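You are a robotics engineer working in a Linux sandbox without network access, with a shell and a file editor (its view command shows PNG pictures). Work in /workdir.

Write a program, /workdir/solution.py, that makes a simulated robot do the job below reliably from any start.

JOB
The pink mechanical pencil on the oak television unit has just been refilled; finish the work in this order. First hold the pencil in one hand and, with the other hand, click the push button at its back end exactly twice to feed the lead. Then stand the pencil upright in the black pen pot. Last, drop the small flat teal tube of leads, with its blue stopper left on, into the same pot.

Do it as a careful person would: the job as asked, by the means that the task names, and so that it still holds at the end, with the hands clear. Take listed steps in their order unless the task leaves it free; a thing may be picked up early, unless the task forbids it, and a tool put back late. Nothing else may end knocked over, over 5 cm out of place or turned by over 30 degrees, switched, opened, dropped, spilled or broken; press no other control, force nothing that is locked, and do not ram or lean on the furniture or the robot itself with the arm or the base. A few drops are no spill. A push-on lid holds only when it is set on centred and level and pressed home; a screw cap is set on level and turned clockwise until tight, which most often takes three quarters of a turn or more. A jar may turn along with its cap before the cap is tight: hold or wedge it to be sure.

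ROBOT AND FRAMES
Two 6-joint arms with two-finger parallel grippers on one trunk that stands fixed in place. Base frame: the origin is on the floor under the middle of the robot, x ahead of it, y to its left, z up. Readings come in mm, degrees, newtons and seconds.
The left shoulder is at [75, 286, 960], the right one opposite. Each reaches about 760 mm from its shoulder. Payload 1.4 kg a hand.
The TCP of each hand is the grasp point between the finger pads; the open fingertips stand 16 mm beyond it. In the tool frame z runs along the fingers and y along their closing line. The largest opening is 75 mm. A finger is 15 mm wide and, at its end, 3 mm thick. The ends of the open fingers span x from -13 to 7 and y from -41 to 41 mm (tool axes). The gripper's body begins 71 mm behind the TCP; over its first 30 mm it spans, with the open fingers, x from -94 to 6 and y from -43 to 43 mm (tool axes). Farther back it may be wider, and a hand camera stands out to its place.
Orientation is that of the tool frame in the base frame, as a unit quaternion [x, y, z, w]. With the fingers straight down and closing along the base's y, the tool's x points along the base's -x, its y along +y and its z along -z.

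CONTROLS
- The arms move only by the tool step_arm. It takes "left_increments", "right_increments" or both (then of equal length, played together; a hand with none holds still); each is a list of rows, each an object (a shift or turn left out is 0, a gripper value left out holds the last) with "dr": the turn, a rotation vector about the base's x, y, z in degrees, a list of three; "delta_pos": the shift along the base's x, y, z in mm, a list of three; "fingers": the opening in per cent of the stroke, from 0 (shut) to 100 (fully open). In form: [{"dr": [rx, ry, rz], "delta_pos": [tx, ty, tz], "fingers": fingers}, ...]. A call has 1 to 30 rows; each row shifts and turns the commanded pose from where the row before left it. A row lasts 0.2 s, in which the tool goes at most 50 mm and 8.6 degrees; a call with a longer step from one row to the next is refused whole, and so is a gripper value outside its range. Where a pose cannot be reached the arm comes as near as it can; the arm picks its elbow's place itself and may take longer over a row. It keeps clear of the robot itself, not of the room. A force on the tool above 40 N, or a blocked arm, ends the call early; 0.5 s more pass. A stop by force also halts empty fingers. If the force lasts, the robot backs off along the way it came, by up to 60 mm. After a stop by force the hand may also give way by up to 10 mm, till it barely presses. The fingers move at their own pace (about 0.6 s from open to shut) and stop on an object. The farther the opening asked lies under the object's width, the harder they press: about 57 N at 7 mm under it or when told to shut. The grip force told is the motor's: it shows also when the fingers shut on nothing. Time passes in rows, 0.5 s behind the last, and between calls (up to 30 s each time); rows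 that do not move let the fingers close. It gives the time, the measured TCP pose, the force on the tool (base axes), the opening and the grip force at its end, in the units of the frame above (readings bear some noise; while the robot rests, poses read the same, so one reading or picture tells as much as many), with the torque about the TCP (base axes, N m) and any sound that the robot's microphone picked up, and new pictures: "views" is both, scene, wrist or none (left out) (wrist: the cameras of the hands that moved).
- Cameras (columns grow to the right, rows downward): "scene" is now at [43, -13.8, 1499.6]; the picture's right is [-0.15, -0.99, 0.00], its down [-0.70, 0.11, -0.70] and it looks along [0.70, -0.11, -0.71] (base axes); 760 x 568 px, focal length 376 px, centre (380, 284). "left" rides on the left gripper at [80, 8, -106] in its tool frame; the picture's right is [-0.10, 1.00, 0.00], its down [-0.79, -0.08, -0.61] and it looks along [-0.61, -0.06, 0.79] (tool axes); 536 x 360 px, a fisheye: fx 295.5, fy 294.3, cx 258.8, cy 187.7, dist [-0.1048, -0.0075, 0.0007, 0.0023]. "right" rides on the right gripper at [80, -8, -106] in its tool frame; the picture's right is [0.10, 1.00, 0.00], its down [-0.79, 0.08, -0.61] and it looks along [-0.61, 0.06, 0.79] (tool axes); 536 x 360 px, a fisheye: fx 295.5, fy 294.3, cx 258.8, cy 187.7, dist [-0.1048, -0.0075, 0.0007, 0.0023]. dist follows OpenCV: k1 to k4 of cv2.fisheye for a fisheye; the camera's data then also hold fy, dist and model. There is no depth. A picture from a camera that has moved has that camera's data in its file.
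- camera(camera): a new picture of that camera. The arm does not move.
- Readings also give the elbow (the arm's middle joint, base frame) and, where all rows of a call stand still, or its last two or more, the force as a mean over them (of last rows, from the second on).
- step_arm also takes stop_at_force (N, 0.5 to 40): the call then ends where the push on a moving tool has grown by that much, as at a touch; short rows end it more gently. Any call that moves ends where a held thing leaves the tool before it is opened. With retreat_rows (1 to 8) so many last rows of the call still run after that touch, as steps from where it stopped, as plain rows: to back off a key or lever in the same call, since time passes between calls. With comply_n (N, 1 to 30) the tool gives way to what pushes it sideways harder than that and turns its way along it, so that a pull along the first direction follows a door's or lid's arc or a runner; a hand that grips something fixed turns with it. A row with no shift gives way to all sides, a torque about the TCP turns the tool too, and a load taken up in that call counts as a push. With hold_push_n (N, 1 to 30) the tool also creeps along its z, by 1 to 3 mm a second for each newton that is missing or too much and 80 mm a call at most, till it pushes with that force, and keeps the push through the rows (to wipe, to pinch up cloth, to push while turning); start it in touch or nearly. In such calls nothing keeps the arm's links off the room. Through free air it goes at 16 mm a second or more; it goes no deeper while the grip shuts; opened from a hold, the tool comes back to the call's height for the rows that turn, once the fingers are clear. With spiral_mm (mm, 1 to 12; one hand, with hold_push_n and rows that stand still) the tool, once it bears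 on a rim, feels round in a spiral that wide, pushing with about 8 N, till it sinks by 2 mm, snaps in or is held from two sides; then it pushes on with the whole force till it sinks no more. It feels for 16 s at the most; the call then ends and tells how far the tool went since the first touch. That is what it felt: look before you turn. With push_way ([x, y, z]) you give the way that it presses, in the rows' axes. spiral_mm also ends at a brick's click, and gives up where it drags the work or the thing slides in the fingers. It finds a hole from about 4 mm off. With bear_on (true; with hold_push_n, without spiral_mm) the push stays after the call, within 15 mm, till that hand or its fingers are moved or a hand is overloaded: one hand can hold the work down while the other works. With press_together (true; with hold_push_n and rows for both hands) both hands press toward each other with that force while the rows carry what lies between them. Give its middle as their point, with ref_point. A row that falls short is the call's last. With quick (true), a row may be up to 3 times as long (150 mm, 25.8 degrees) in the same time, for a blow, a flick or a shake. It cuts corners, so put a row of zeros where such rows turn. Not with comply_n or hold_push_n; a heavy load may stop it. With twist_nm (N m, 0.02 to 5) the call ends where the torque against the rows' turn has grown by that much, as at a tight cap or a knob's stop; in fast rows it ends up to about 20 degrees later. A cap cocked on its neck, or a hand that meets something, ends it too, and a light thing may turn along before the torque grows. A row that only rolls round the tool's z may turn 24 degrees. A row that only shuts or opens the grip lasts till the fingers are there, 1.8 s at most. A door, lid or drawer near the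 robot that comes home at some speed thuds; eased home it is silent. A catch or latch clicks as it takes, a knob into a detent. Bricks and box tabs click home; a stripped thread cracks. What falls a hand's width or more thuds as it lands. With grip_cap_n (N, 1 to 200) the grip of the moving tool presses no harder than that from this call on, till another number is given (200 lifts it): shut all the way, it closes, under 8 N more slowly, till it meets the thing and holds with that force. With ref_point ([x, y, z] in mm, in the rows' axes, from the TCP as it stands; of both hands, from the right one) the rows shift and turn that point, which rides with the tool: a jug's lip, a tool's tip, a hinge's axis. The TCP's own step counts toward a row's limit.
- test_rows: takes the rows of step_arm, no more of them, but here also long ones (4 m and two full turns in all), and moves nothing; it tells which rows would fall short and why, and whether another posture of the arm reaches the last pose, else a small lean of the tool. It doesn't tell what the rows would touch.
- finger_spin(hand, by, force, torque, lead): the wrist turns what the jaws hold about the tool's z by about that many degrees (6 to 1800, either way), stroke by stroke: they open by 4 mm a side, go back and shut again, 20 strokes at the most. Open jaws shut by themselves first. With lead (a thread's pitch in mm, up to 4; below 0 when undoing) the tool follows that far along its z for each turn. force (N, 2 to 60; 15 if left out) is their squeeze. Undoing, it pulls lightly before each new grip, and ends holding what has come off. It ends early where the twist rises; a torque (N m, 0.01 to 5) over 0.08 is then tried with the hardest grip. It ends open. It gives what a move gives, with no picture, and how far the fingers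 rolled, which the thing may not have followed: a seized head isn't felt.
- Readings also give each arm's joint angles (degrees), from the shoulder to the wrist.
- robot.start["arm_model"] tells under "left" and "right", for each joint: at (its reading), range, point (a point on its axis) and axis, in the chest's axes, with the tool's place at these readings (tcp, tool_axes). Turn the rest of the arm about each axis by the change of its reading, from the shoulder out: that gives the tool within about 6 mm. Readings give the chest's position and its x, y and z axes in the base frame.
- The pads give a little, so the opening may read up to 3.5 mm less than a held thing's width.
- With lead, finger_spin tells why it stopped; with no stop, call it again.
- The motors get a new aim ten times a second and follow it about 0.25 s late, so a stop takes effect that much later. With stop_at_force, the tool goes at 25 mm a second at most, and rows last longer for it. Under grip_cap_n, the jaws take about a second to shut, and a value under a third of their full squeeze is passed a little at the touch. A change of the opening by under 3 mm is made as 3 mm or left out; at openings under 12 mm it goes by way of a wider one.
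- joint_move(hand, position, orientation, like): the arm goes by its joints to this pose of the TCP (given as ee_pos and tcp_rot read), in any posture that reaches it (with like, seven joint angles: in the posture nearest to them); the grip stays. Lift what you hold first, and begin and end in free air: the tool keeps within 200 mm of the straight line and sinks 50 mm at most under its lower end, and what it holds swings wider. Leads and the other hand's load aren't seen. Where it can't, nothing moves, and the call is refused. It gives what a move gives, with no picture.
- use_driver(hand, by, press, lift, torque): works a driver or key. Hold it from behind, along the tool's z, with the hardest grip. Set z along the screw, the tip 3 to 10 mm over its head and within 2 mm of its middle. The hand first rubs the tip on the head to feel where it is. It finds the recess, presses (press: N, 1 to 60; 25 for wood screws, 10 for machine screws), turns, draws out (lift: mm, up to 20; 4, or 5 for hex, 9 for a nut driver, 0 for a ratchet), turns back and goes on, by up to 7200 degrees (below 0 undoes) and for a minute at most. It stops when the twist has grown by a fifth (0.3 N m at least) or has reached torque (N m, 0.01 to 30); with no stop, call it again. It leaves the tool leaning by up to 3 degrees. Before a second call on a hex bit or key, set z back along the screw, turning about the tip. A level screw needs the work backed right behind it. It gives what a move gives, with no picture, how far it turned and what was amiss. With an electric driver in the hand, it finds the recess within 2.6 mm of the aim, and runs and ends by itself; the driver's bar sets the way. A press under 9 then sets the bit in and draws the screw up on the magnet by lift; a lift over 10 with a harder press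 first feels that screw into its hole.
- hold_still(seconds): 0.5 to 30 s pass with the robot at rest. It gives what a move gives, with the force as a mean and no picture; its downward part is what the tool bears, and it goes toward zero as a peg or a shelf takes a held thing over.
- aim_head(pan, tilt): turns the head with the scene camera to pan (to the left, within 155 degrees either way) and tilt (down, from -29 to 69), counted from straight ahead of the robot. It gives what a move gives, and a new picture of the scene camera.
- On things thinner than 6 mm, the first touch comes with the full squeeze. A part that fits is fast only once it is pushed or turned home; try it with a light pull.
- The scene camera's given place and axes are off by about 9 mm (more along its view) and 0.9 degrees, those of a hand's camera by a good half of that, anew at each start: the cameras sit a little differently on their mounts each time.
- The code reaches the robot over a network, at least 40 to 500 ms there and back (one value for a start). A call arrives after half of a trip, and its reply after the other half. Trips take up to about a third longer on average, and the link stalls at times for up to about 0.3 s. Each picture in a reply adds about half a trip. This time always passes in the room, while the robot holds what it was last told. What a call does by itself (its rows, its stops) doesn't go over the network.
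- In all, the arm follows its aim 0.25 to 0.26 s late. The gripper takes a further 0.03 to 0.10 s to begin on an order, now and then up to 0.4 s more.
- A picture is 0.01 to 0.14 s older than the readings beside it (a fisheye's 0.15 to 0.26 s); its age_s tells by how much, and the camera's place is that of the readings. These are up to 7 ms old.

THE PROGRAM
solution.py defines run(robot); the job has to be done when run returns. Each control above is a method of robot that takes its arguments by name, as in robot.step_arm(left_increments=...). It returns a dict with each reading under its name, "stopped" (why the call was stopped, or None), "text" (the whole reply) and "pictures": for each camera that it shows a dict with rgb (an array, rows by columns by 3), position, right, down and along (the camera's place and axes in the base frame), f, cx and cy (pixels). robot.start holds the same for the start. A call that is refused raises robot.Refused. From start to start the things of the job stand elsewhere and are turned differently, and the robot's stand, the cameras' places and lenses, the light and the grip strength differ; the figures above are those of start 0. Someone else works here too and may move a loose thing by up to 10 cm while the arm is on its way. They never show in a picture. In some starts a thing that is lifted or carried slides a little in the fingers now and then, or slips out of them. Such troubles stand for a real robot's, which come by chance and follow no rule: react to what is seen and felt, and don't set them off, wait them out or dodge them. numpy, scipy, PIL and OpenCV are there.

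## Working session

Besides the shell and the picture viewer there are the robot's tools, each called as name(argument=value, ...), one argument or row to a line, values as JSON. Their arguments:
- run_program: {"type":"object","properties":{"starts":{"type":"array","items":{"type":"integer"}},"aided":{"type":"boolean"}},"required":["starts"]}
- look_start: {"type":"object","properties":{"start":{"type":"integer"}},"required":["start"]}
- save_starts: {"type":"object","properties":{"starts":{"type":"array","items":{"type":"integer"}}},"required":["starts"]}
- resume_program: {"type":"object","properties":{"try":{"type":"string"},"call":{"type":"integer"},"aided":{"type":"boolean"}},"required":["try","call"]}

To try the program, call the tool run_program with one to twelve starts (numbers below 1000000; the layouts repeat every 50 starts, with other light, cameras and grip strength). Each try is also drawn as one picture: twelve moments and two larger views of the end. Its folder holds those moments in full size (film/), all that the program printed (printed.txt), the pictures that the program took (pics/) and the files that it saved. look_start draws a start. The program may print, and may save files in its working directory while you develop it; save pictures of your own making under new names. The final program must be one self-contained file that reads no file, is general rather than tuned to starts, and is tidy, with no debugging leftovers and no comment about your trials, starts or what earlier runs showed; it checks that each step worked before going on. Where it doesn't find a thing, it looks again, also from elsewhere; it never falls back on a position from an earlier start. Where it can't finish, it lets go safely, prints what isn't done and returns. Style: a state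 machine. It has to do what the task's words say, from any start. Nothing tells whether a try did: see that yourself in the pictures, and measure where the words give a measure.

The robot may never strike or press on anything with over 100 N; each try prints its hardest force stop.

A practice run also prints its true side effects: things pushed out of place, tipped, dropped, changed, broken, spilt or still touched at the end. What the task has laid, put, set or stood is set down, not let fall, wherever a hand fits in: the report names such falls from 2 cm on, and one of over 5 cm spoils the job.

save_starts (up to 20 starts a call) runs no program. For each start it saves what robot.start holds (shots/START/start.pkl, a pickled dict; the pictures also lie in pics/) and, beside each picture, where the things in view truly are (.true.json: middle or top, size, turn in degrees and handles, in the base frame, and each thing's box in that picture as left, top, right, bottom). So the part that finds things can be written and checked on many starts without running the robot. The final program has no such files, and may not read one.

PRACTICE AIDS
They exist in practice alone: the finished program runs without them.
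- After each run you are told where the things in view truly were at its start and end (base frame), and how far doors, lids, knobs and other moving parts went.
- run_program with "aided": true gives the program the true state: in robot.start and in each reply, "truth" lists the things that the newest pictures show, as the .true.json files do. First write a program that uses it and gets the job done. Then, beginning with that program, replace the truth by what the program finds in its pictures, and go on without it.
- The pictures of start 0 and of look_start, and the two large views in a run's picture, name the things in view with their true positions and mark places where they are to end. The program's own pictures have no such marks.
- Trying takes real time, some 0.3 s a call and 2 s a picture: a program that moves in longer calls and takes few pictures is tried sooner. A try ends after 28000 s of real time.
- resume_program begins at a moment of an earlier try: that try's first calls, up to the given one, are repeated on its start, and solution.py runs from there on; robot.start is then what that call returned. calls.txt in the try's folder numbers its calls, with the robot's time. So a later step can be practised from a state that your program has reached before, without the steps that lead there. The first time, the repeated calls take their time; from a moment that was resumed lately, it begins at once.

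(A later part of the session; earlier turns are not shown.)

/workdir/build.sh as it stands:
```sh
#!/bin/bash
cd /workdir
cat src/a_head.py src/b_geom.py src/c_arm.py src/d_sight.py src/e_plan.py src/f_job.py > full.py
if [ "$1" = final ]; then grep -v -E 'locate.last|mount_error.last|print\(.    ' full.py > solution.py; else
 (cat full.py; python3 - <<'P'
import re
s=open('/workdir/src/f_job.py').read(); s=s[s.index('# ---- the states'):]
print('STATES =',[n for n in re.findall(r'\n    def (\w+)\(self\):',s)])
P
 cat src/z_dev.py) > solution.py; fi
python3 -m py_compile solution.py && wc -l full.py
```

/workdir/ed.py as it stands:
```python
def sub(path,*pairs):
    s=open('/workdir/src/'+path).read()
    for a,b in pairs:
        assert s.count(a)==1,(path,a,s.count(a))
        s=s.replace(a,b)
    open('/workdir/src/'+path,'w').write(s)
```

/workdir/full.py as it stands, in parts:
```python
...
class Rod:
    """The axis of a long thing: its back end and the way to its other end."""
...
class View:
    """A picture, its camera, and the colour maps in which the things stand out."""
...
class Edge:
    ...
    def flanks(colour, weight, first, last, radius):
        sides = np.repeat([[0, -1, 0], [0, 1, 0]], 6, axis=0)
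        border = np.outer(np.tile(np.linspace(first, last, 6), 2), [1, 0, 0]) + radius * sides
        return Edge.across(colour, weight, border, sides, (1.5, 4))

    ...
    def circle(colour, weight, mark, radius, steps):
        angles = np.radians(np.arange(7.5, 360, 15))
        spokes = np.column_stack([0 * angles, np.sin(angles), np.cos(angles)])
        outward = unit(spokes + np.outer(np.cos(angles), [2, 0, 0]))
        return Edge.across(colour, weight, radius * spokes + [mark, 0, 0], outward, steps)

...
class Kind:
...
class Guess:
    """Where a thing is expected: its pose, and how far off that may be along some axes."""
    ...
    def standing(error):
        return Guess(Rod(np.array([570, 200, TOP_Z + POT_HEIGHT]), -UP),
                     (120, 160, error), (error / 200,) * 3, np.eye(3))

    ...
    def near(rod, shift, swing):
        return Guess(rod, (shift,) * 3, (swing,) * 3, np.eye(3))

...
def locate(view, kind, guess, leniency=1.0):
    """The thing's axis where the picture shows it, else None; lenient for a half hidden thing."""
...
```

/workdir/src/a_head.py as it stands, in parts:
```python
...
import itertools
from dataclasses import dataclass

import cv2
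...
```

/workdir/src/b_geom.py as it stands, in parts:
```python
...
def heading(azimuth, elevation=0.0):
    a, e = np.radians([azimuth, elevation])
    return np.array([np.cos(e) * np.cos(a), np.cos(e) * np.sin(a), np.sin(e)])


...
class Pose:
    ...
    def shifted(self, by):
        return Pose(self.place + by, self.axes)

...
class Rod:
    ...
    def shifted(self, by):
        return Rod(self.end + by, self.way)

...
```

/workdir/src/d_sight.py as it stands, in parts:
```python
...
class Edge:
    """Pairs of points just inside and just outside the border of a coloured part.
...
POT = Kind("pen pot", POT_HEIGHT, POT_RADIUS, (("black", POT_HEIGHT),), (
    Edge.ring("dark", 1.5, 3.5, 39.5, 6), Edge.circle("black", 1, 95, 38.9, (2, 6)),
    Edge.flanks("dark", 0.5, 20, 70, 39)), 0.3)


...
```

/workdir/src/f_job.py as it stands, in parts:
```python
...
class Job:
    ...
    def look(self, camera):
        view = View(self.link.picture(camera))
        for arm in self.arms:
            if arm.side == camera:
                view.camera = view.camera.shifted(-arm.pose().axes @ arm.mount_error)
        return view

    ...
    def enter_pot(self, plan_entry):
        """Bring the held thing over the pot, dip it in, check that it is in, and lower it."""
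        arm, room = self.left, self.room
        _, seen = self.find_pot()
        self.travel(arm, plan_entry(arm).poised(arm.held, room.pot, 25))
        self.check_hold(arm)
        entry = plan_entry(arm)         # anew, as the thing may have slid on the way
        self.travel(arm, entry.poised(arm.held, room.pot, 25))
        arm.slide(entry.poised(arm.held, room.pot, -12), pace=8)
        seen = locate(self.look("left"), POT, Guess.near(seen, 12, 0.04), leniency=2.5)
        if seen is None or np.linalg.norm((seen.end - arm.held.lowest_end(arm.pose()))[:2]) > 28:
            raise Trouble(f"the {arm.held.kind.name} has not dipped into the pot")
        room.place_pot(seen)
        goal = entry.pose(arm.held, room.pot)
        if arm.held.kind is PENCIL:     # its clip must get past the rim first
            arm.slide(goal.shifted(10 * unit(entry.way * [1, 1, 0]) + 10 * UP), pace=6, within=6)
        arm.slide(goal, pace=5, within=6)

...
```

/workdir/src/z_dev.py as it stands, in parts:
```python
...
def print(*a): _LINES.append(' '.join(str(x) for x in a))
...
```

```bash
cd /workdir && cat > t26.py <<'P'
import sys,json,glob,os,pickle,numpy as np,cv2
import importlib.util
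from multiprocessing import Pool
sp=importlib.util.spec_from_file_location('fin','/workdir/full.py'); F=importlib.util.module_from_spec(sp); sys.modules['fin']=F; sp.loader.exec_module(F)
np.set_printoptions(precision=0,suppress=True,linewidth=200)
E=F.Edge
def load(p):
    d=json.load(open(p[:-4]+'.json')); d['rgb']=cv2.imread(p)[...,::-1].copy(); return d
cases=[]
for a,b in ((143,149),(160,165),(176,184)):
    pa,pb=[load(f'/workdir/runs/041_start738/pics/{n}_left.png') for n in (a,b)]
    cases.append(('738','drop_tube',pb,F.locate(F.View(pa),F.POT,F.Guess.standing(12))))
for d in sorted(g for a in ('032','033','034','035','036','037') for g in glob.glob(f'runs/{a}*')):
    for e in pickle.load(open(d+'/log.pkl','rb')):
        for n,g,l,r in e['fits']:
            if n=='pen pot' and l==2.5: cases.append((d[-3:],e['state'],e['pic'],F.Rod(g[0],g[1])))
def K(*edges): return F.Kind('pen pot',98,40,(("black",98),),edges,0.3)
ring=E.ring("dark",1.5,3.5,39.5,6); base=E.circle("black",1,95,38.9,(2,6))
M={'now':(F.POT,12),'now8':(F.POT,8),
   'rim+flank':(K(ring,E.flanks("dark",0.5,20,70,39)),12),
   'rim+flank1.5':(K(ring,E.flanks("dark",1.5,10,50,39)),12),
   'all+flank1.5':(K(ring,base,E.flanks("dark",1.5,10,50,39)),12)}
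def job(c):
    v=F.View(c[2]); out={}
    for k,(m,s) in M.items():
        r=F.locate(v,m,F.Guess.near(c[3],s,0.04),leniency=2.5)
        out[k]=(np.full(3,np.nan) if r is None else r.end-c[3].end, F.locate.last[0].max())
    return out
with Pool(8) as p: R=p.map(job,cases)
for st in ('stand_pencil','drop_tube'):
    for k in M:
        D=np.array([r[k][0] for c,r in zip(cases,R) if c[1]==st]); S=np.array([r[k][1] for c,r in zip(cases,R) if c[1]==st])
        print(st,k,len(D),'none',np.isnan(D[:,0]).sum(),'mean',np.nanmean(D,0),'sd',np.nanstd(D,0),'worst',np.sort(np.hypot(*D[:,:2].T))[-8:],'score',100*np.sort(S)[[0,1,2,len(S)//2]])
P
OMP_NUM_THREADS=1 python3 t26.py
```

```text
stand_pencil now 57 none 0 mean [2. 0. 1.] sd [3. 5. 4.] worst [ 9.  9. 10. 11. 11. 13. 15. 20.] score [19. 19. 20. 24.]
stand_pencil now8 57 none 0 mean [1. 0. 2.] sd [2. 5. 4.] worst [ 9.  9. 10. 11. 11. 13. 14. 15.] score [19. 19. 19. 24.]
stand_pencil rim+flank 57 none 0 mean [2. 0. 1.] sd [3. 5. 4.] worst [ 9. 10. 11. 11. 12. 13. 14. 23.] score [29. 29. 30. 37.]
stand_pencil rim+flank1.5 57 none 0 mean [-2.  3.  4.] sd [4. 5. 4.] worst [10. 11. 11. 12. 13. 14. 16. 17.] score [19. 20. 21. 28.]
stand_pencil all+flank1.5 57 none 0 mean [-2.  3.  3.] sd [4. 5. 4.] worst [10. 11. 11. 12. 13. 14. 16. 17.] score [14. 15. 15. 21.]
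drop_tube now 61 none 0 mean [ 5. -3. -0.] sd [7. 6. 4.] worst [16. 17. 17. 18. 20. 22. 30. 37.] score [16. 16. 19. 36.]
drop_tube now8 61 none 0 mean [ 3. -2. -0.] sd [5. 5. 4.] worst [12. 14. 14. 14. 14. 14. 15. 17.] score [15. 16. 18. 36.]
drop_tube rim+flank 61 none 0 mean [ 3. -2. -0.] sd [6. 6. 4.] worst [14. 14. 17. 19. 20. 20. 22. 22.] score [24. 25. 29. 52.]
drop_tube rim+flank1.5 61 none 0 mean [-2. -0.  2.] sd [6. 6. 4.] worst [11. 11. 12. 13. 18. 19. 23. 23.] score [24. 27. 29. 47.]
drop_tube all+flank1.5 61 none 0 mean [-1. -0.  2.] sd [7. 6. 4.] worst [11. 11. 14. 15. 19. 19. 22. 32.] score [18. 21. 23. 36.]
```

```bash
cd /workdir && python3 - <<'P'
s=open('t26.py').read()
s=s[:s.index("M={")]+'''
RIM=K(ring,E.flanks("dark",0.5,20,70,39))
M={'now':(F.POT,12,2.5),'now8':(F.POT,8,2.5),'now9':(F.POT,9,2.5),'rim12':(RIM,12,1.5),'rim9':(RIM,9,1.5)}
def job(a):
    i,c=a; v=F.View(c[2]); out={}
    rng=np.random.default_rng(i)
    for D in (0,45,70,100):
        g=c[3].shifted(D*F.heading(rng.uniform(0,360)))
        for k,(m,s,l) in M.items():
            r=F.locate(v,m,F.Guess.near(g,s,0.04),leniency=l)
            out[k,D]=(r is not None and np.linalg.norm((r.end-g.end)[:2])<28, F.locate.last[0].max(), 0 if r is None else np.linalg.norm((r.end-g.end)[:2]))
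    return out
with Pool(8) as p: R=p.map(job,list(enumerate(cases)))
for st in ('stand_pencil','drop_tube'):
    for k in M:
        rr=[r for c,r in zip(cases,R) if c[1]==st]
        print(st,k,len(rr),'accepted',{D:int(sum(r[k,D][0] for r in rr)) for D in (0,45,70,100)},'least true score',round(min(r[k,0][1] for r in rr),2),'worst',np.sort([r[k,0][2] for r in rr])[-3:])
'''
open('t27.py','w').write(s)
P
OMP_NUM_THREADS=1 python3 t27.py
```

```text
Still running in the background as job /tmp/bash_jobs.1000/ba1bdee57243 (pid 10658).
```

```bash
cat /tmp/bash_jobs.1000/ba1bdee57243/stdout /tmp/bash_jobs.1000/ba1bdee57243/stderr
```

```text
stand_pencil now 57 accepted {0: 57, 45: 3, 70: 0, 100: 0} least true score 0.19 worst [13. 15. 20.]
stand_pencil now8 57 accepted {0: 57, 45: 3, 70: 0, 100: 0} least true score 0.19 worst [13. 14. 15.]
stand_pencil now9 57 accepted {0: 57, 45: 2, 70: 0, 100: 0} least true score 0.19 worst [13. 14. 15.]
stand_pencil rim12 57 accepted {0: 57, 45: 1, 70: 0, 100: 0} least true score 0.29 worst [13. 14. 23.]
stand_pencil rim9 57 accepted {0: 57, 45: 4, 70: 0, 100: 0} least true score 0.29 worst [13. 14. 20.]
drop_tube now 61 accepted {0: 59, 45: 15, 70: 15, 100: 11} least true score 0.16 worst [22. 30. 37.]
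drop_tube now8 61 accepted {0: 61, 45: 27, 70: 11, 100: 8} least true score 0.15 worst [14. 15. 17.]
drop_tube now9 61 accepted {0: 60, 45: 24, 70: 13, 100: 11} least true score 0.15 worst [20. 21. 35.]
drop_tube rim12 61 accepted {0: 61, 45: 11, 70: 13, 100: 7} least true score 0.24 worst [20. 22. 22.]
drop_tube rim9 61 accepted {0: 61, 45: 20, 70: 9, 100: 9} least true score 0.24 worst [19. 20. 21.]
```

```bash
cd /workdir && python3 - <<'P'
from ed import sub
sub('a_head.py',("from dataclasses import dataclass\n","from dataclasses import dataclass, replace\n"))
sub('d_sight.py',('''    Edge.ring("dark", 1.5, 3.5, 39.5, 6), Edge.circle("black", 1, 95, 38.9, (2, 6)),
    Edge.flanks("dark", 0.5, 20, 70, 39)), 0.3)
''','''    Edge.ring("dark", 1.5, 3.5, 39.5, 6), Edge.flanks("dark", 0.5, 20, 70, 39),
    Edge.circle("black", 1, 95, 38.9, (2, 6))), 0.3)
POT_MOUTH = replace(POT, edges=POT.edges[:2], least_match=0.18)     # close by, without its foot
'''))
sub('f_job.py',('''locate(self.look("left"), POT, Guess.near(seen, 12, 0.04), leniency=2.5)''','''locate(self.look("left"), POT_MOUTH, Guess.near(seen, 12, 0.04))'''))
P
./build.sh final && awk 'length>100' solution.py; diff final_v1.py solution.py; cp solution.py final_v2.py
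```

```text
1364 full.py
15c15
< from dataclasses import dataclass
---
> from dataclasses import dataclass, replace
499,500c499,501
<     Edge.ring("dark", 1.5, 3.5, 39.5, 6), Edge.circle("black", 1, 95, 38.9, (2, 6)),
<     Edge.flanks("dark", 0.5, 20, 70, 39)), 0.3)
---
>     Edge.ring("dark", 1.5, 3.5, 39.5, 6), Edge.flanks("dark", 0.5, 20, 70, 39),
>     Edge.circle("black", 1, 95, 38.9, (2, 6))), 0.3)
> POT_MOUTH = replace(POT, edges=POT.edges[:2], least_match=0.18)     # close by, without its foot
1171c1172
<         seen = locate(self.look("left"), POT, Guess.near(seen, 12, 0.04), leniency=2.5)
---
>         seen = locate(self.look("left"), POT_MOUTH, Guess.near(seen, 12, 0.04))
```

run_program(
  starts=[938,904,906,910,917,927,928,933,934,937,940,942],
)

```text
start 938: the program ran to its end; ended at 257 s after 133 calls; force stops 0; side effects: none; picture: runs/043_start938/film.png
truly, at the start (base frame, mm): mechanical pencil middle [450.0, -111.0, 716.0], turned 0.0 degrees; pen pot middle [547.0, 177.0, 759.0], turned -67.0 degrees; lead tube middle [450.0, 64.0, 713.0], turned 0.0 degrees
truly, at the end (base frame, mm): mechanical pencil middle [554.0, 204.0, 773.0], turned 175.0 degrees; pink pencil button middle [551.0, 218.0, 839.0], slid to -0.0 (shut 0.0, open 3.0); pen pot middle [551.0, 180.0, 759.0], turned -70.0 degrees; lead tube middle [549.0, 183.0, 732.0], turned 91.0 degrees; pen middle [450.0, 800.0, 715.0], turned -90.0 degrees; top grey drawer middle [421.0, 690.0, 549.0], slid to 0.0 (shut 0.0, open 400.0); lead tube cap middle [580.0, 184.0, 746.0], turned 91.0 degrees
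truly, parts that move: top grey drawer slides from 0 (shut) to 400 (open) mm: 0 at the start, 0 to 0 on the way, 0 at the end; pink pencil button slides from 0 (shut) to 3 (open) mm: -0 at the start, -0 to 3 on the way, -0 at the end; wood door turns from 0 (shut) to 100 (open) degrees: 0 at the start, 0 to 0 on the way, 0 at the end
The job is done.

start 904: the program ran to its end; ended at 286 s after 133 calls; force stops 0; side effects: none; picture: runs/043_start904/film.png
truly, at the start (base frame, mm): mechanical pencil middle [550.0, -61.0, 716.0], turned 0.0 degrees; pen pot middle [682.0, 286.0, 759.0], turned 52.0 degrees; lead tube middle [550.0, 115.0, 713.0], turned 0.0 degrees
truly, at the end (base frame, mm): mechanical pencil middle [672.0, 310.0, 774.0], turned -171.0 degrees; pink pencil button middle [675.0, 323.0, 840.0], slid to -0.0 (shut 0.0, open 3.0); pen pot middle [682.0, 287.0, 759.0], turned 51.0 degrees; lead tube middle [698.0, 288.0, 751.0], turned -70.0 degrees; lead tube cap middle [684.0, 281.0, 721.0], turned -70.0 degrees; pen middle [450.0, 850.0, 715.0], turned -90.0 degrees; pen middle [550.0, 850.0, 715.0], turned -90.0 degrees; top grey drawer middle [521.0, 740.0, 549.0], slid to 0.0 (shut 0.0, open 400.0)
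truly, parts that move: top grey drawer slides from 0 (shut) to 400 (open) mm: 0 at the start, 0 to 0 on the way, 0 at the end; pink pencil button slides from 0 (shut) to 3 (open) mm: -0 at the start, -0 to 3 on the way, -0 at the end; wood door turns from 0 (shut) to 100 (open) degrees: 0 at the start, 0 to 0 on the way, 0 at the end
The job is done.

start 906: the program ran to its end; ended at 421 s after 231 calls; force stops 0; side effects: none; picture: runs/043_start906/film.png
truly, at the start (base frame, mm): mechanical pencil middle [550.0, -111.0, 716.0], turned 0.0 degrees; pen pot middle [637.0, 151.0, 759.0], turned -175.0 degrees; lead tube middle [550.0, 64.0, 713.0], turned 0.0 degrees
truly, at the end (base frame, mm): mechanical pencil middle [645.0, 175.0, 774.0], turned 172.0 degrees; pink pencil button middle [655.0, 185.0, 840.0], slid to -0.0 (shut 0.0, open 3.0); pen pot middle [638.0, 152.0, 759.0], turned -174.0 degrees; lead tube middle [637.0, 148.0, 733.0], turned -129.0 degrees; pen middle [450.0, 800.0, 715.0], turned -90.0 degrees; pen middle [550.0, 800.0, 715.0], turned -90.0 degrees; top grey drawer middle [521.0, 690.0, 549.0], slid to 0.0 (shut 0.0, open 400.0); lead tube cap middle [613.0, 168.0, 719.0], turned -129.0 degrees
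truly, parts that move: top grey drawer slides from 0 (shut) to 400 (open) mm: 0 at the start, 0 to 0 on the way, 0 at the end; pink pencil button slides from 0 (shut) to 3 (open) mm: -0 at the start, -0 to 3 on the way, -0 at the end; wood door turns from 0 (shut) to 100 (open) degrees: 0 at the start, 0 to 0 on the way, 0 at the end
Setback: the fingers did not shut on the tube of leads.
The job is done.

start 910: the program ran to its end; ended at 287 s after 143 calls; force stops 0; side effects: none; picture: runs/043_start910/film.png
truly, at the start (base frame, mm): mechanical pencil middle [500.0, -61.0, 716.0], turned 0.0 degrees; pen pot middle [560.0, 256.0, 759.0], turned 44.0 degrees; lead tube middle [500.0, 114.0, 713.0], turned 0.0 degrees
truly, at the end (base frame, mm): mechanical pencil middle [573.0, 283.0, 774.0], turned -180.0 degrees; pink pencil button middle [576.0, 296.0, 840.0], slid to -0.0 (shut 0.0, open 3.0); pen pot middle [567.0, 259.0, 759.0], turned 46.0 degrees; lead tube middle [566.0, 258.0, 731.0], turned 121.0 degrees; pen middle [500.0, 850.0, 715.0], turned -90.0 degrees; top grey drawer middle [471.0, 740.0, 549.0], slid to 0.0 (shut 0.0, open 400.0)
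truly, parts that move: top grey drawer slides from 0 (shut) to 400 (open) mm: 0 at the start, 0 to 0 on the way, 0 at the end; pink pencil button slides from 0 (shut) to 3 (open) mm: -0 at the start, -0 to 3 on the way, -0 at the end; wood door turns from 0 (shut) to 100 (open) degrees: 0 at the start, 0 to 0 on the way, 0 at the end
The job is done.

start 917: the program ran to its end; ended at 359 s after 181 calls; force stops 0; side effects: none; picture: runs/043_start917/film.png
truly, at the start (base frame, mm): mechanical pencil middle [550.0, -161.0, 716.0], turned 0.0 degrees; pen pot middle [601.0, 105.0, 759.0], turned -2.0 degrees; lead tube middle [550.0, 14.0, 713.0], turned 0.0 degrees
truly, at the end (base frame, mm): mechanical pencil middle [616.0, 130.0, 774.0], turned 133.0 degrees; pink pencil button middle [625.0, 137.0, 841.0], slid to -0.0 (shut 0.0, open 3.0); pen pot middle [604.0, 107.0, 759.0], turned -2.0 degrees; lead tube middle [605.0, 104.0, 732.0], turned -107.0 degrees; pen middle [450.0, 750.0, 715.0], turned -90.0 degrees; pen middle [550.0, 750.0, 715.0], turned -90.0 degrees; top grey drawer middle [521.0, 640.0, 549.0], slid to 0.0 (shut 0.0, open 400.0); lead tube cap middle [575.0, 114.0, 719.0], turned -107.0 degrees
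truly, parts that move: top grey drawer slides from 0 (shut) to 400 (open) mm: 0 at the start, 0 to 0 on the way, 0 at the end; pink pencil button slides from 0 (shut) to 3 (open) mm: -0 at the start, -0 to 3 on the way, -0 at the end; wood door turns from 0 (shut) to 100 (open) degrees: 0 at the start, 0 to 0 on the way, 0 at the end
The job is done.

start 927: the program ran to its end; ended at 264 s after 133 calls; force stops 0; side effects: none; picture: runs/043_start927/film.png
truly, at the start (base frame, mm): mechanical pencil middle [450.0, -61.0, 716.0], turned 0.0 degrees; pen pot middle [493.0, 247.0, 759.0], turned 127.0 degrees; lead tube middle [450.0, 114.0, 713.0], turned 0.0 degrees; lead tube cap middle [450.0, 80.0, 713.0], turned 0.0 degrees
truly, at the end (base frame, mm): mechanical pencil middle [507.0, 271.0, 774.0], turned 159.0 degrees; pink pencil button middle [512.0, 283.0, 841.0], slid to -0.0 (shut 0.0, open 3.0); pen pot middle [504.0, 247.0, 759.0], turned 129.0 degrees; lead tube middle [502.0, 244.0, 732.0], turned 86.0 degrees; top grey drawer middle [421.0, 740.0, 549.0], slid to 0.0 (shut 0.0, open 400.0)
truly, parts that move: top grey drawer slides from 0 (shut) to 400 (open) mm: 0 at the start, 0 to 0 on the way, 0 at the end; pink pencil button slides from 0 (shut) to 3 (open) mm: -0 at the start, -0 to 3 on the way, -0 at the end; wood door turns from 0 (shut) to 100 (open) degrees: 0 at the start, 0 to 0 on the way, 0 at the end
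The job is done.

start 928: the program ran to its end; ended at 277 s after 141 calls; force stops 0; side effects: none; picture: runs/043_start928/film.png
truly, at the start (base frame, mm): mechanical pencil middle [500.0, -61.0, 716.0], turned 0.0 degrees; pen pot middle [633.0, 241.0, 759.0], turned 93.0 degrees; lead tube middle [500.0, 114.0, 713.0], turned 0.0 degrees
truly, at the end (base frame, mm): mechanical pencil middle [631.0, 216.0, 773.0], turned -177.0 degrees; pink pencil button middle [628.0, 203.0, 840.0], slid to -0.0 (shut 0.0, open 3.0); pen pot middle [633.0, 240.0, 759.0], turned 93.0 degrees; lead tube middle [635.0, 240.0, 733.0], turned -104.0 degrees; lead tube cap middle [605.0, 248.0, 719.0], turned -104.0 degrees; pen middle [500.0, 850.0, 715.0], turned -90.0 degrees; top grey drawer middle [471.0, 740.0, 549.0], slid to 0.0 (shut 0.0, open 400.0)
truly, parts that move: top grey drawer slides from 0 (shut) to 400 (open) mm: 0 at the start, 0 to 0 on the way, 0 at the end; pink pencil button slides from 0 (shut) to 3 (open) mm: -0 at the start, -0 to 3 on the way, -0 at the end; wood door turns from 0 (shut) to 100 (open) degrees: 0 at the start, 0 to 0 on the way, 0 at the end
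The job is done.

start 933: the program ran to its end; ended at 259 s after 138 calls; force stops 0; side effects: none; picture: runs/043_start933/film.png
truly, at the start (base frame, mm): mechanical pencil middle [550.0, -111.0, 716.0], turned 0.0 degrees; pen pot middle [659.0, 100.0, 759.0], turned -116.0 degrees; lead tube middle [550.0, 64.0, 713.0], turned 0.0 degrees
truly, at the end (base frame, mm): mechanical pencil middle [660.0, 100.0, 764.0], turned -100.0 degrees; pink pencil button middle [694.0, 81.0, 820.0], slid to -0.0 (shut 0.0, open 3.0); pen pot middle [661.0, 99.0, 759.0], turned -117.0 degrees; lead tube middle [680.0, 105.0, 752.0], turned -117.0 degrees; pen middle [450.0, 800.0, 715.0], turned -90.0 degrees; pen middle [550.0, 800.0, 715.0], turned -90.0 degrees; top grey drawer middle [521.0, 690.0, 549.0], slid to 0.0 (shut 0.0, open 400.0)
truly, parts that move: top grey drawer slides from 0 (shut) to 400 (open) mm: 0 at the start, 0 to 0 on the way, 0 at the end; pink pencil button slides from 0 (shut) to 3 (open) mm: -0 at the start, -0 to 3 on the way, -0 at the end; wood door turns from 0 (shut) to 100 (open) degrees: 0 at the start, 0 to 0 on the way, 0 at the end
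The job is done.

start 934: the program ran to its end; ended at 395 s after 192 calls; force stops 0; side effects: none; picture: runs/043_start934/film.png
truly, at the start (base frame, mm): mechanical pencil middle [550.0, -161.0, 716.0], turned 0.0 degrees; pen pot middle [685.0, 235.0, 759.0], turned 90.0 degrees; lead tube middle [550.0, 14.0, 713.0], turned 0.0 degrees
truly, at the end (base frame, mm): mechanical pencil middle [693.0, 233.0, 763.0], turned -60.0 degrees; pink pencil button middle [731.0, 237.0, 819.0], slid to -0.0 (shut 0.0, open 3.0); pen pot middle [694.0, 233.0, 759.0], turned 90.0 degrees; lead tube middle [713.0, 217.0, 753.0], turned -81.0 degrees; pen middle [450.0, 750.0, 715.0], turned -90.0 degrees; pen middle [550.0, 750.0, 715.0], turned -90.0 degrees; top grey drawer middle [521.0, 640.0, 549.0], slid to 0.0 (shut 0.0, open 400.0); lead tube cap middle [713.0, 217.0, 719.0], turned -81.0 degrees
truly, parts that move: top grey drawer slides from 0 (shut) to 400 (open) mm: 0 at the start, 0 to 0 on the way, 0 at the end; pink pencil button slides from 0 (shut) to 3 (open) mm: -0 at the start, -0 to 3 on the way, -0 at the end; wood door turns from 0 (shut) to 100 (open) degrees: 0 at the start, 0 to 0 on the way, 0 at the end
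Setback: the tube of leads has not dipped into the pot.
The job is done.

start 937: the program ran to its end; ended at 305 s after 136 calls; force stops 0; side effects: none; picture: runs/043_start937/film.png
truly, at the start (base frame, mm): mechanical pencil middle [450.0, -61.0, 716.0], turned 0.0 degrees; pen pot middle [477.0, 275.0, 759.0], turned 41.0 degrees; lead tube middle [450.0, 115.0, 713.0], turned 0.0 degrees; lead tube cap middle [450.0, 80.0, 713.0], turned 0.0 degrees
truly, at the end (base frame, mm): mechanical pencil middle [439.0, 261.0, 774.0], turned 172.0 degrees; pink pencil button middle [445.0, 273.0, 840.0], slid to -0.0 (shut 0.0, open 3.0); pen pot middle [435.0, 236.0, 759.0], turned 47.0 degrees; lead tube middle [433.0, 233.0, 731.0], turned 92.0 degrees; lead tube cap middle [465.0, 234.0, 744.0], turned 92.0 degrees; top grey drawer middle [421.0, 740.0, 549.0], slid to 0.0 (shut 0.0, open 400.0)
truly, parts that move: top grey drawer slides from 0 (shut) to 400 (open) mm: 0 at the start, 0 to 0 on the way, 0 at the end; pink pencil button slides from 0 (shut) to 3 (open) mm: -0 at the start, -0 to 3 on the way, -0 at the end; wood door turns from 0 (shut) to 100 (open) degrees: 0 at the start, 0 to 0 on the way, 0 at the end
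The job is done.

start 940: the program ran to its end; ended at 301 s after 149 calls; force stops 0; side effects: none; picture: runs/043_start940/film.png
truly, at the start (base frame, mm): mechanical pencil middle [550.0, -111.0, 716.0], turned 0.0 degrees; pen pot middle [703.0, 214.0, 759.0], turned 170.0 degrees; lead tube middle [550.0, 64.0, 713.0], turned 0.0 degrees
truly, at the end (base frame, mm): mechanical pencil middle [691.0, 232.0, 774.0], turned -159.0 degrees; pink pencil button middle [687.0, 243.0, 841.0], slid to -0.0 (shut 0.0, open 3.0); pen pot middle [708.0, 214.0, 759.0], turned 169.0 degrees; lead tube middle [708.0, 216.0, 732.0], turned -56.0 degrees; pen middle [450.0, 800.0, 715.0], turned -90.0 degrees; pen middle [550.0, 800.0, 715.0], turned -90.0 degrees; top grey drawer middle [521.0, 690.0, 549.0], slid to 0.0 (shut 0.0, open 400.0); lead tube cap middle [682.0, 198.0, 719.0], turned -56.0 degrees
truly, parts that move: top grey drawer slides from 0 (shut) to 400 (open) mm: 0 at the start, 0 to 0 on the way, 0 at the end; pink pencil button slides from 0 (shut) to 3 (open) mm: -0 at the start, -0 to 3 on the way, -0 at the end; wood door turns from 0 (shut) to 100 (open) degrees: 0 at the start, 0 to 0 on the way, 0 at the end
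The job is done.

start 942: the program ran to its end; ended at 247 s after 128 calls; force stops 0; side effects: none; picture: runs/043_start942/film.png
truly, at the start (base frame, mm): mechanical pencil middle [450.0, -111.0, 716.0], turned 0.0 degrees; pen pot middle [577.0, 178.0, 759.0], turned 40.0 degrees; lead tube middle [450.0, 64.0, 713.0], turned 0.0 degrees
truly, at the end (base frame, mm): mechanical pencil middle [589.0, 202.0, 774.0], turned -176.0 degrees; pink pencil button middle [597.0, 211.0, 841.0], slid to -0.0 (shut 0.0, open 3.0); pen pot middle [580.0, 178.0, 759.0], turned 39.0 degrees; lead tube middle [581.0, 177.0, 733.0], turned -96.0 degrees; pen middle [450.0, 800.0, 715.0], turned -90.0 degrees; top grey drawer middle [421.0, 690.0, 549.0], slid to 0.0 (shut 0.0, open 400.0); lead tube cap middle [550.0, 180.0, 719.0], turned -96.0 degrees
truly, parts that move: top grey drawer slides from 0 (shut) to 400 (open) mm: 0 at the start, 0 to 0 on the way, 0 at the end; pink pencil button slides from 0 (shut) to 3 (open) mm: -0 at the start, -0 to 3 on the way, -0 at the end; wood door turns from 0 (shut) to 100 (open) degrees: 0 at the start, 0 to 0 on the way, 0 at the end
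The job is done.
```

```bash
cd /workdir && python3 - <<'P'
import cv2,glob,numpy as np
def tile(p):
    im=cv2.imread(p); im=np.clip(im.astype(float)*1.5,0,255).astype(np.uint8); im=cv2.resize(im,None,fx=0.55,fy=0.55,interpolation=cv2.INTER_AREA); cv2.putText(im,p.split('/')[1][-3:]+' '+p.split('/')[-1][:3],(3,14),0,0.5,(0,255,255),1); return im
a=sorted(glob.glob('runs/043_start934/pics/*_left.png'))[-16:]
cv2.imwrite('v/a.png',np.vstack([np.hstack([tile(p) for p in a[i:i+4]]) for i in (0,4,8,12)]))
b=sorted(glob.glob('runs/043_start906/pics/*_left.png'))[-16:-4]
cv2.imwrite('v/b.png',np.vstack([np.hstack([tile(p) for p in b[i:i+4]]) for i in (0,4,8)]))
P
```

```text
(no output)
```

View /workdir/v/a.png

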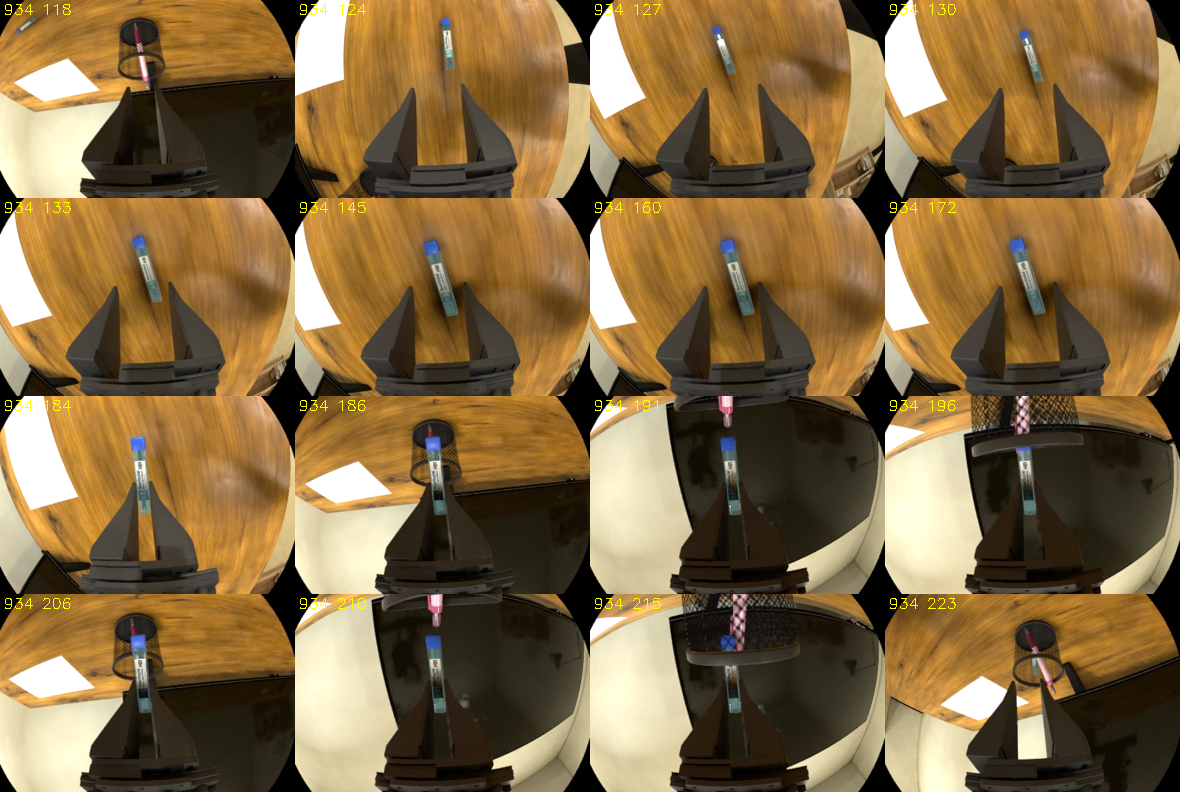

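View /workdir/v/b.png

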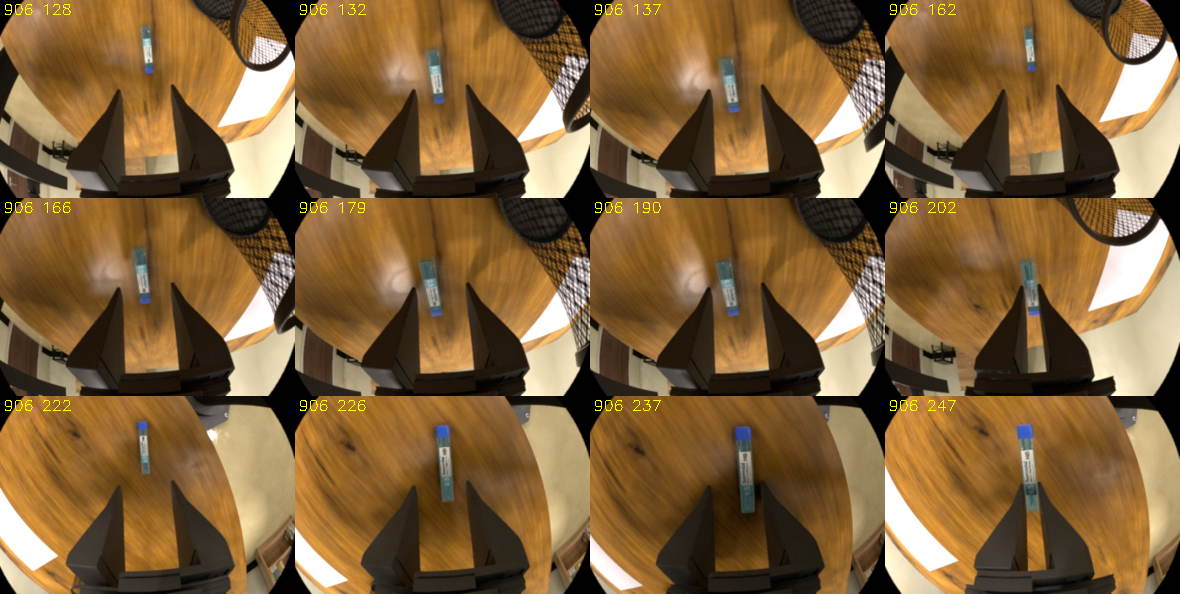

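run_program(
  starts=[12008,23419,34524,45631,56735,67841,78945,90003,101114,212220,323329,434447],
)

```text
start 12008: the program ran to its end; ended at 303 s after 146 calls; force stops 0; side effects: none; picture: runs/044_start12008/film.png
truly, at the start (base frame, mm): mechanical pencil middle [550.0, -111.0, 716.0], turned 0.0 degrees; pen pot middle [639.0, 108.0, 759.0], turned 123.0 degrees; lead tube middle [550.0, 64.0, 713.0], turned 0.0 degrees
truly, at the end (base frame, mm): mechanical pencil middle [648.0, 136.0, 773.0], turned 138.0 degrees; pink pencil button middle [654.0, 149.0, 840.0], slid to -0.0 (shut 0.0, open 3.0); pen pot middle [642.0, 113.0, 759.0], turned 119.0 degrees; lead tube middle [643.0, 110.0, 732.0], turned -106.0 degrees; pen middle [450.0, 800.0, 715.0], turned -90.0 degrees; pen middle [550.0, 800.0, 715.0], turned -90.0 degrees; top grey drawer middle [521.0, 690.0, 549.0], slid to 0.0 (shut 0.0, open 400.0)
truly, parts that move: top grey drawer slides from 0 (shut) to 400 (open) mm: 0 at the start, 0 to 0 on the way, 0 at the end; pink pencil button slides from 0 (shut) to 3 (open) mm: -0 at the start, -0 to 3 on the way, -0 at the end; wood door turns from 0 (shut) to 100 (open) degrees: 0 at the start, 0 to 0 on the way, 0 at the end
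The job is done.

start 23419: the program ran to its end; ended at 291 s after 136 calls; force stops 0; side effects: none; picture: runs/044_start23419/film.png
truly, at the start (base frame, mm): mechanical pencil middle [550.0, -61.0, 716.0], turned 0.0 degrees; pen pot middle [645.0, 209.0, 759.0], turned 137.0 degrees; lead tube middle [550.0, 114.0, 713.0], turned 0.0 degrees
truly, at the end (base frame, mm): mechanical pencil middle [655.0, 235.0, 774.0], turned 174.0 degrees; pink pencil button middle [657.0, 247.0, 841.0], slid to -0.0 (shut 0.0, open 3.0); pen pot middle [648.0, 211.0, 759.0], turned 136.0 degrees; lead tube middle [649.0, 209.0, 732.0], turned 15.0 degrees; lead tube cap middle [640.0, 239.0, 746.0], turned 15.0 degrees; pen middle [550.0, 850.0, 715.0], turned -90.0 degrees; top grey drawer middle [521.0, 740.0, 549.0], slid to 0.0 (shut 0.0, open 400.0)
truly, parts that move: top grey drawer slides from 0 (shut) to 400 (open) mm: 0 at the start, 0 to 0 on the way, 0 at the end; pink pencil button slides from 0 (shut) to 3 (open) mm: -0 at the start, -0 to 3 on the way, -0 at the end; wood door turns from 0 (shut) to 100 (open) degrees: 0 at the start, 0 to 0 on the way, 0 at the end
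The job is done.

start 34524: the program ran to its end; ended at 296 s after 138 calls; force stops 0; side effects: none; picture: runs/044_start34524/film.png
truly, at the start (base frame, mm): mechanical pencil middle [500.0, -111.0, 716.0], turned 0.0 degrees; pen pot middle [585.0, 112.0, 759.0], turned -44.0 degrees; lead tube middle [500.0, 64.0, 713.0], turned 0.0 degrees
truly, at the end (base frame, mm): mechanical pencil middle [586.0, 108.0, 764.0], turned -111.0 degrees; pink pencil button middle [548.0, 113.0, 820.0], slid to -0.0 (shut 0.0, open 3.0); pen pot middle [585.0, 112.0, 759.0], turned -44.0 degrees; lead tube middle [588.0, 111.0, 736.0], turned -175.0 degrees; pen middle [400.0, 800.0, 715.0], turned -90.0 degrees; pen middle [500.0, 800.0, 715.0], turned -90.0 degrees; top grey drawer middle [471.0, 690.0, 549.0], slid to 0.0 (shut 0.0, open 400.0)
truly, parts that move: top grey drawer slides from 0 (shut) to 400 (open) mm: 0 at the start, 0 to 0 on the way, 0 at the end; pink pencil button slides from 0 (shut) to 3 (open) mm: -0 at the start, -0 to 3 on the way, -0 at the end; wood door turns from 0 (shut) to 100 (open) degrees: 0 at the start, 0 to 0 on the way, 0 at the end
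The job is done.

start 45631: the program ran to its end; ended at 391 s after 175 calls; force stops 0; side effects: none; picture: runs/044_start45631/film.png
truly, at the start (base frame, mm): mechanical pencil middle [550.0, -161.0, 716.0], turned 0.0 degrees; pen pot middle [619.0, 155.0, 759.0], turned 80.0 degrees; lead tube middle [550.0, 14.0, 713.0], turned 0.0 degrees
truly, at the end (base frame, mm): mechanical pencil middle [631.0, 182.0, 773.0], turned 170.0 degrees; pink pencil button middle [640.0, 195.0, 839.0], slid to -0.0 (shut 0.0, open 3.0); pen pot middle [623.0, 161.0, 759.0], turned 76.0 degrees; lead tube middle [625.0, 161.0, 732.0], turned -89.0 degrees; pen middle [450.0, 750.0, 715.0], turned -90.0 degrees; pen middle [550.0, 750.0, 715.0], turned -90.0 degrees; top grey drawer middle [521.0, 640.0, 549.0], slid to 0.0 (shut 0.0, open 400.0); lead tube cap middle [593.0, 160.0, 719.0], turned -89.0 degrees
truly, parts that move: top grey drawer slides from 0 (shut) to 400 (open) mm: 0 at the start, 0 to 0 on the way, 0 at the end; pink pencil button slides from 0 (shut) to 3 (open) mm: -0 at the start, -0 to 3 on the way, -0 at the end; wood door turns from 0 (shut) to 100 (open) degrees: 0 at the start, 0 to 0 on the way, 0 at the end
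The job is done.

start 56735: the program ran to its end; ended at 260 s after 130 calls; force stops 0; side effects: none; picture: runs/044_start56735/film.png
truly, at the start (base frame, mm): mechanical pencil middle [500.0, -61.0, 716.0], turned 0.0 degrees; pen pot middle [596.0, 160.0, 759.0], turned -97.0 degrees; lead tube middle [500.0, 115.0, 713.0], turned 0.0 degrees; lead tube cap middle [500.0, 80.0, 713.0], turned 0.0 degrees
truly, at the end (base frame, mm): mechanical pencil middle [608.0, 185.0, 774.0], turned 151.0 degrees; pink pencil button middle [614.0, 197.0, 840.0], slid to -0.0 (shut 0.0, open 3.0); pen pot middle [598.0, 163.0, 759.0], turned -98.0 degrees; lead tube middle [595.0, 160.0, 737.0], turned 5.0 degrees; pen middle [500.0, 850.0, 715.0], turned -90.0 degrees; top grey drawer middle [471.0, 740.0, 549.0], slid to 0.0 (shut 0.0, open 400.0)
truly, parts that move: top grey drawer slides from 0 (shut) to 400 (open) mm: 0 at the start, 0 to 0 on the way, 0 at the end; pink pencil button slides from 0 (shut) to 3 (open) mm: -0 at the start, -0 to 3 on the way, -0 at the end; wood door turns from 0 (shut) to 100 (open) degrees: 0 at the start, 0 to 0 on the way, 0 at the end
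The job is done.

start 67841: the program ran to its end; ended at 295 s after 141 calls; force stops 0; side effects: none; picture: runs/044_start67841/film.png
truly, at the start (base frame, mm): mechanical pencil middle [500.0, -111.0, 716.0], turned 0.0 degrees; pen pot middle [519.0, 189.0, 759.0], turned -169.0 degrees; lead tube middle [500.0, 64.0, 713.0], turned 0.0 degrees
truly, at the end (base frame, mm): mechanical pencil middle [534.0, 195.0, 764.0], turned 154.0 degrees; pink pencil button middle [533.0, 234.0, 820.0], slid to -0.0 (shut 0.0, open 3.0); pen pot middle [528.0, 196.0, 759.0], turned -170.0 degrees; lead tube middle [523.0, 178.0, 744.0], turned 118.0 degrees; pen middle [400.0, 800.0, 715.0], turned -90.0 degrees; pen middle [500.0, 800.0, 715.0], turned -90.0 degrees; top grey drawer middle [471.0, 690.0, 549.0], slid to 0.0 (shut 0.0, open 400.0)
truly, parts that move: top grey drawer slides from 0 (shut) to 400 (open) mm: 0 at the start, 0 to 0 on the way, 0 at the end; pink pencil button slides from 0 (shut) to 3 (open) mm: -0 at the start, -0 to 3 on the way, -0 at the end; wood door turns from 0 (shut) to 100 (open) degrees: 0 at the start, 0 to 0 on the way, 0 at the end
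The job is done.

start 78945: the program ran to its end; ended at 292 s after 130 calls; force stops 0; side effects: none; picture: runs/044_start78945/film.png
truly, at the start (base frame, mm): mechanical pencil middle [550.0, -161.0, 716.0], turned 0.0 degrees; pen pot middle [675.0, 215.0, 759.0], turned -5.0 degrees; lead tube middle [550.0, 14.0, 713.0], turned 0.0 degrees
truly, at the end (base frame, mm): mechanical pencil middle [668.0, 239.0, 774.0], turned -158.0 degrees; pink pencil button middle [668.0, 250.0, 841.0], slid to -0.0 (shut 0.0, open 3.0); pen pot middle [675.0, 215.0, 759.0], turned -5.0 degrees; lead tube middle [691.0, 214.0, 751.0], turned -75.0 degrees; pen middle [450.0, 750.0, 715.0], turned -90.0 degrees; pen middle [550.0, 750.0, 715.0], turned -90.0 degrees; top grey drawer middle [521.0, 640.0, 549.0], slid to 0.0 (shut 0.0, open 400.0); lead tube cap middle [676.0, 206.0, 721.0], turned -75.0 degrees; eraser middle [600.0, 880.0, 716.0], turned -75.0 degrees
truly, parts that move: top grey drawer slides from 0 (shut) to 400 (open) mm: 0 at the start, 0 to 0 on the way, 0 at the end; pink pencil button slides from 0 (shut) to 3 (open) mm: -0 at the start, -0 to 3 on the way, -0 at the end; wood door turns from 0 (shut) to 100 (open) degrees: 0 at the start, 0 to 0 on the way, 0 at the end
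The job is done.

start 90003: the program ran to its end; ended at 584 s after 288 calls; force stops 0; side effects: none; picture: runs/044_start90003/film.png
truly, at the start (base frame, mm): mechanical pencil middle [500.0, -111.0, 716.0], turned 0.0 degrees; pen pot middle [602.0, 270.0, 759.0], turned -168.0 degrees; lead tube middle [500.0, 65.0, 713.0], turned 0.0 degrees
truly, at the end (base frame, mm): mechanical pencil middle [600.0, 277.0, 764.0], turned 148.0 degrees; pink pencil button middle [617.0, 312.0, 820.0], slid to -0.0 (shut 0.0, open 3.0); pen pot middle [604.0, 275.0, 759.0], turned -168.0 degrees; lead tube middle [601.0, 256.0, 753.0], turned -93.0 degrees; top grey drawer middle [471.0, 690.0, 549.0], slid to 0.0 (shut 0.0, open 400.0)
truly, parts that move: top grey drawer slides from 0 (shut) to 400 (open) mm: 0 at the start, 0 to 0 on the way, 0 at the end; pink pencil button slides from 0 (shut) to 3 (open) mm: -0 at the start, -0 to 3 on the way, -0 at the end; wood door turns from 0 (shut) to 100 (open) degrees: 0 at the start, 0 to 0 on the way, 0 at the end
Setback: the tube of leads is nowhere to be seen.
Setback: the tube of leads is nowhere to be seen.
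Setback: the tube of leads is nowhere to be seen.
Setback: the tube of leads is nowhere to be seen.
Setback: the tube of leads is nowhere to be seen.
Setback: the tube of leads is nowhere to be seen.
Setback: the tube of leads is nowhere to be seen.
Not done: the tube of leads is not in the pot.

start 101114: the program ran to its end; ended at 301 s after 141 calls; force stops 0; side effects: none; picture: runs/044_start101114/film.png
truly, at the start (base frame, mm): mechanical pencil middle [500.0, -111.0, 716.0], turned 0.0 degrees; pen pot middle [595.0, 171.0, 759.0], turned -76.0 degrees; lead tube middle [500.0, 64.0, 713.0], turned 0.0 degrees
truly, at the end (base frame, mm): mechanical pencil middle [602.0, 197.0, 774.0], turned 154.0 degrees; pink pencil button middle [604.0, 209.0, 840.0], slid to -0.0 (shut 0.0, open 3.0); pen pot middle [595.0, 172.0, 759.0], turned -76.0 degrees; lead tube middle [594.0, 175.0, 731.0], turned 89.0 degrees; pen middle [400.0, 800.0, 715.0], turned -90.0 degrees; pen middle [500.0, 800.0, 715.0], turned -90.0 degrees; top grey drawer middle [471.0, 690.0, 549.0], slid to 0.0 (shut 0.0, open 400.0); lead tube cap middle [625.0, 175.0, 744.0], turned 89.0 degrees
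truly, parts that move: top grey drawer slides from 0 (shut) to 400 (open) mm: 0 at the start, 0 to 0 on the way, 0 at the end; pink pencil button slides from 0 (shut) to 3 (open) mm: -0 at the start, -0 to 3 on the way, -0 at the end; wood door turns from 0 (shut) to 100 (open) degrees: 0 at the start, 0 to 0 on the way, 0 at the end
The job is done.

start 212220: the program ran to its end; ended at 337 s after 174 calls; force stops 0; side effects: none; picture: runs/044_start212220/film.png
truly, at the start (base frame, mm): mechanical pencil middle [550.0, -61.0, 716.0], turned 0.0 degrees; pen pot middle [682.0, 339.0, 759.0], turned -122.0 degrees; lead tube middle [550.0, 114.0, 713.0], turned 0.0 degrees
truly, at the end (base frame, mm): mechanical pencil middle [687.0, 330.0, 764.0], turned -162.0 degrees; pink pencil button middle [719.0, 354.0, 820.0], slid to -0.0 (shut 0.0, open 3.0); pen pot middle [692.0, 328.0, 759.0], turned -123.0 degrees; lead tube middle [705.0, 317.0, 753.0], turned -62.0 degrees; pen middle [550.0, 850.0, 715.0], turned -90.0 degrees; top grey drawer middle [521.0, 740.0, 549.0], slid to 0.0 (shut 0.0, open 400.0)
truly, parts that move: top grey drawer slides from 0 (shut) to 400 (open) mm: 0 at the start, 0 to 0 on the way, 0 at the end; pink pencil button slides from 0 (shut) to 3 (open) mm: -0 at the start, -0 to 3 on the way, -0 at the end; wood door turns from 0 (shut) to 100 (open) degrees: 0 at the start, 0 to 0 on the way, 0 at the end
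Setback: the tube of leads has not dipped into the pot.
Setback: the tube of leads has not dipped into the pot.
The job is done.

start 323329: the program ran to its end; ended at 267 s after 137 calls; force stops 0; side effects: none; picture: runs/044_start323329/film.png
truly, at the start (base frame, mm): mechanical pencil middle [500.0, -111.0, 716.0], turned 0.0 degrees; pen pot middle [558.0, 205.0, 759.0], turned 155.0 degrees; lead tube middle [500.0, 64.0, 713.0], turned 0.0 degrees
truly, at the end (base frame, mm): mechanical pencil middle [569.0, 235.0, 773.0], turned -180.0 degrees; pink pencil button middle [575.0, 253.0, 838.0], slid to -0.0 (shut 0.0, open 3.0); pen pot middle [563.0, 215.0, 759.0], turned 156.0 degrees; lead tube middle [564.0, 213.0, 731.0], turned 49.0 degrees; lead tube cap middle [541.0, 234.0, 745.0], turned 49.0 degrees; pen middle [400.0, 800.0, 715.0], turned -90.0 degrees; pen middle [500.0, 800.0, 715.0], turned -90.0 degrees; top grey drawer middle [471.0, 690.0, 549.0], slid to 0.0 (shut 0.0, open 400.0)
truly, parts that move: top grey drawer slides from 0 (shut) to 400 (open) mm: 0 at the start, 0 to 0 on the way, 0 at the end; pink pencil button slides from 0 (shut) to 3 (open) mm: -0 at the start, -0 to 3 on the way, -0 at the end; wood door turns from 0 (shut) to 100 (open) degrees: 0 at the start, 0 to 0 on the way, 0 at the end
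The job is done.

start 434447: the program ran to its end; ended at 329 s after 173 calls; force stops 0; side effects: none; picture: runs/044_start434447/film.png
truly, at the start (base frame, mm): mechanical pencil middle [550.0, -161.0, 716.0], turned 0.0 degrees; pen pot middle [640.0, 236.0, 759.0], turned 33.0 degrees; lead tube middle [550.0, 14.0, 713.0], turned 0.0 degrees
truly, at the end (base frame, mm): mechanical pencil middle [651.0, 261.0, 773.0], turned 175.0 degrees; pink pencil button middle [661.0, 272.0, 840.0], slid to -0.0 (shut 0.0, open 3.0); pen pot middle [643.0, 238.0, 759.0], turned 35.0 degrees; lead tube middle [644.0, 235.0, 732.0], turned -100.0 degrees; pen middle [450.0, 750.0, 715.0], turned -90.0 degrees; pen middle [550.0, 750.0, 715.0], turned -90.0 degrees; lead tube cap middle [614.0, 241.0, 719.0], turned -100.0 degrees; top grey drawer middle [521.0, 640.0, 549.0], slid to 0.0 (shut 0.0, open 400.0)
truly, parts that move: top grey drawer slides from 0 (shut) to 400 (open) mm: 0 at the start, 0 to 0 on the way, 0 at the end; pink pencil button slides from 0 (shut) to 3 (open) mm: -0 at the start, -0 to 3 on the way, -0 at the end; wood door turns from 0 (shut) to 100 (open) degrees: 0 at the start, 0 to 0 on the way, 0 at the end
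Setback: the fingers did not shut on the tube of leads.
The job is done.
```

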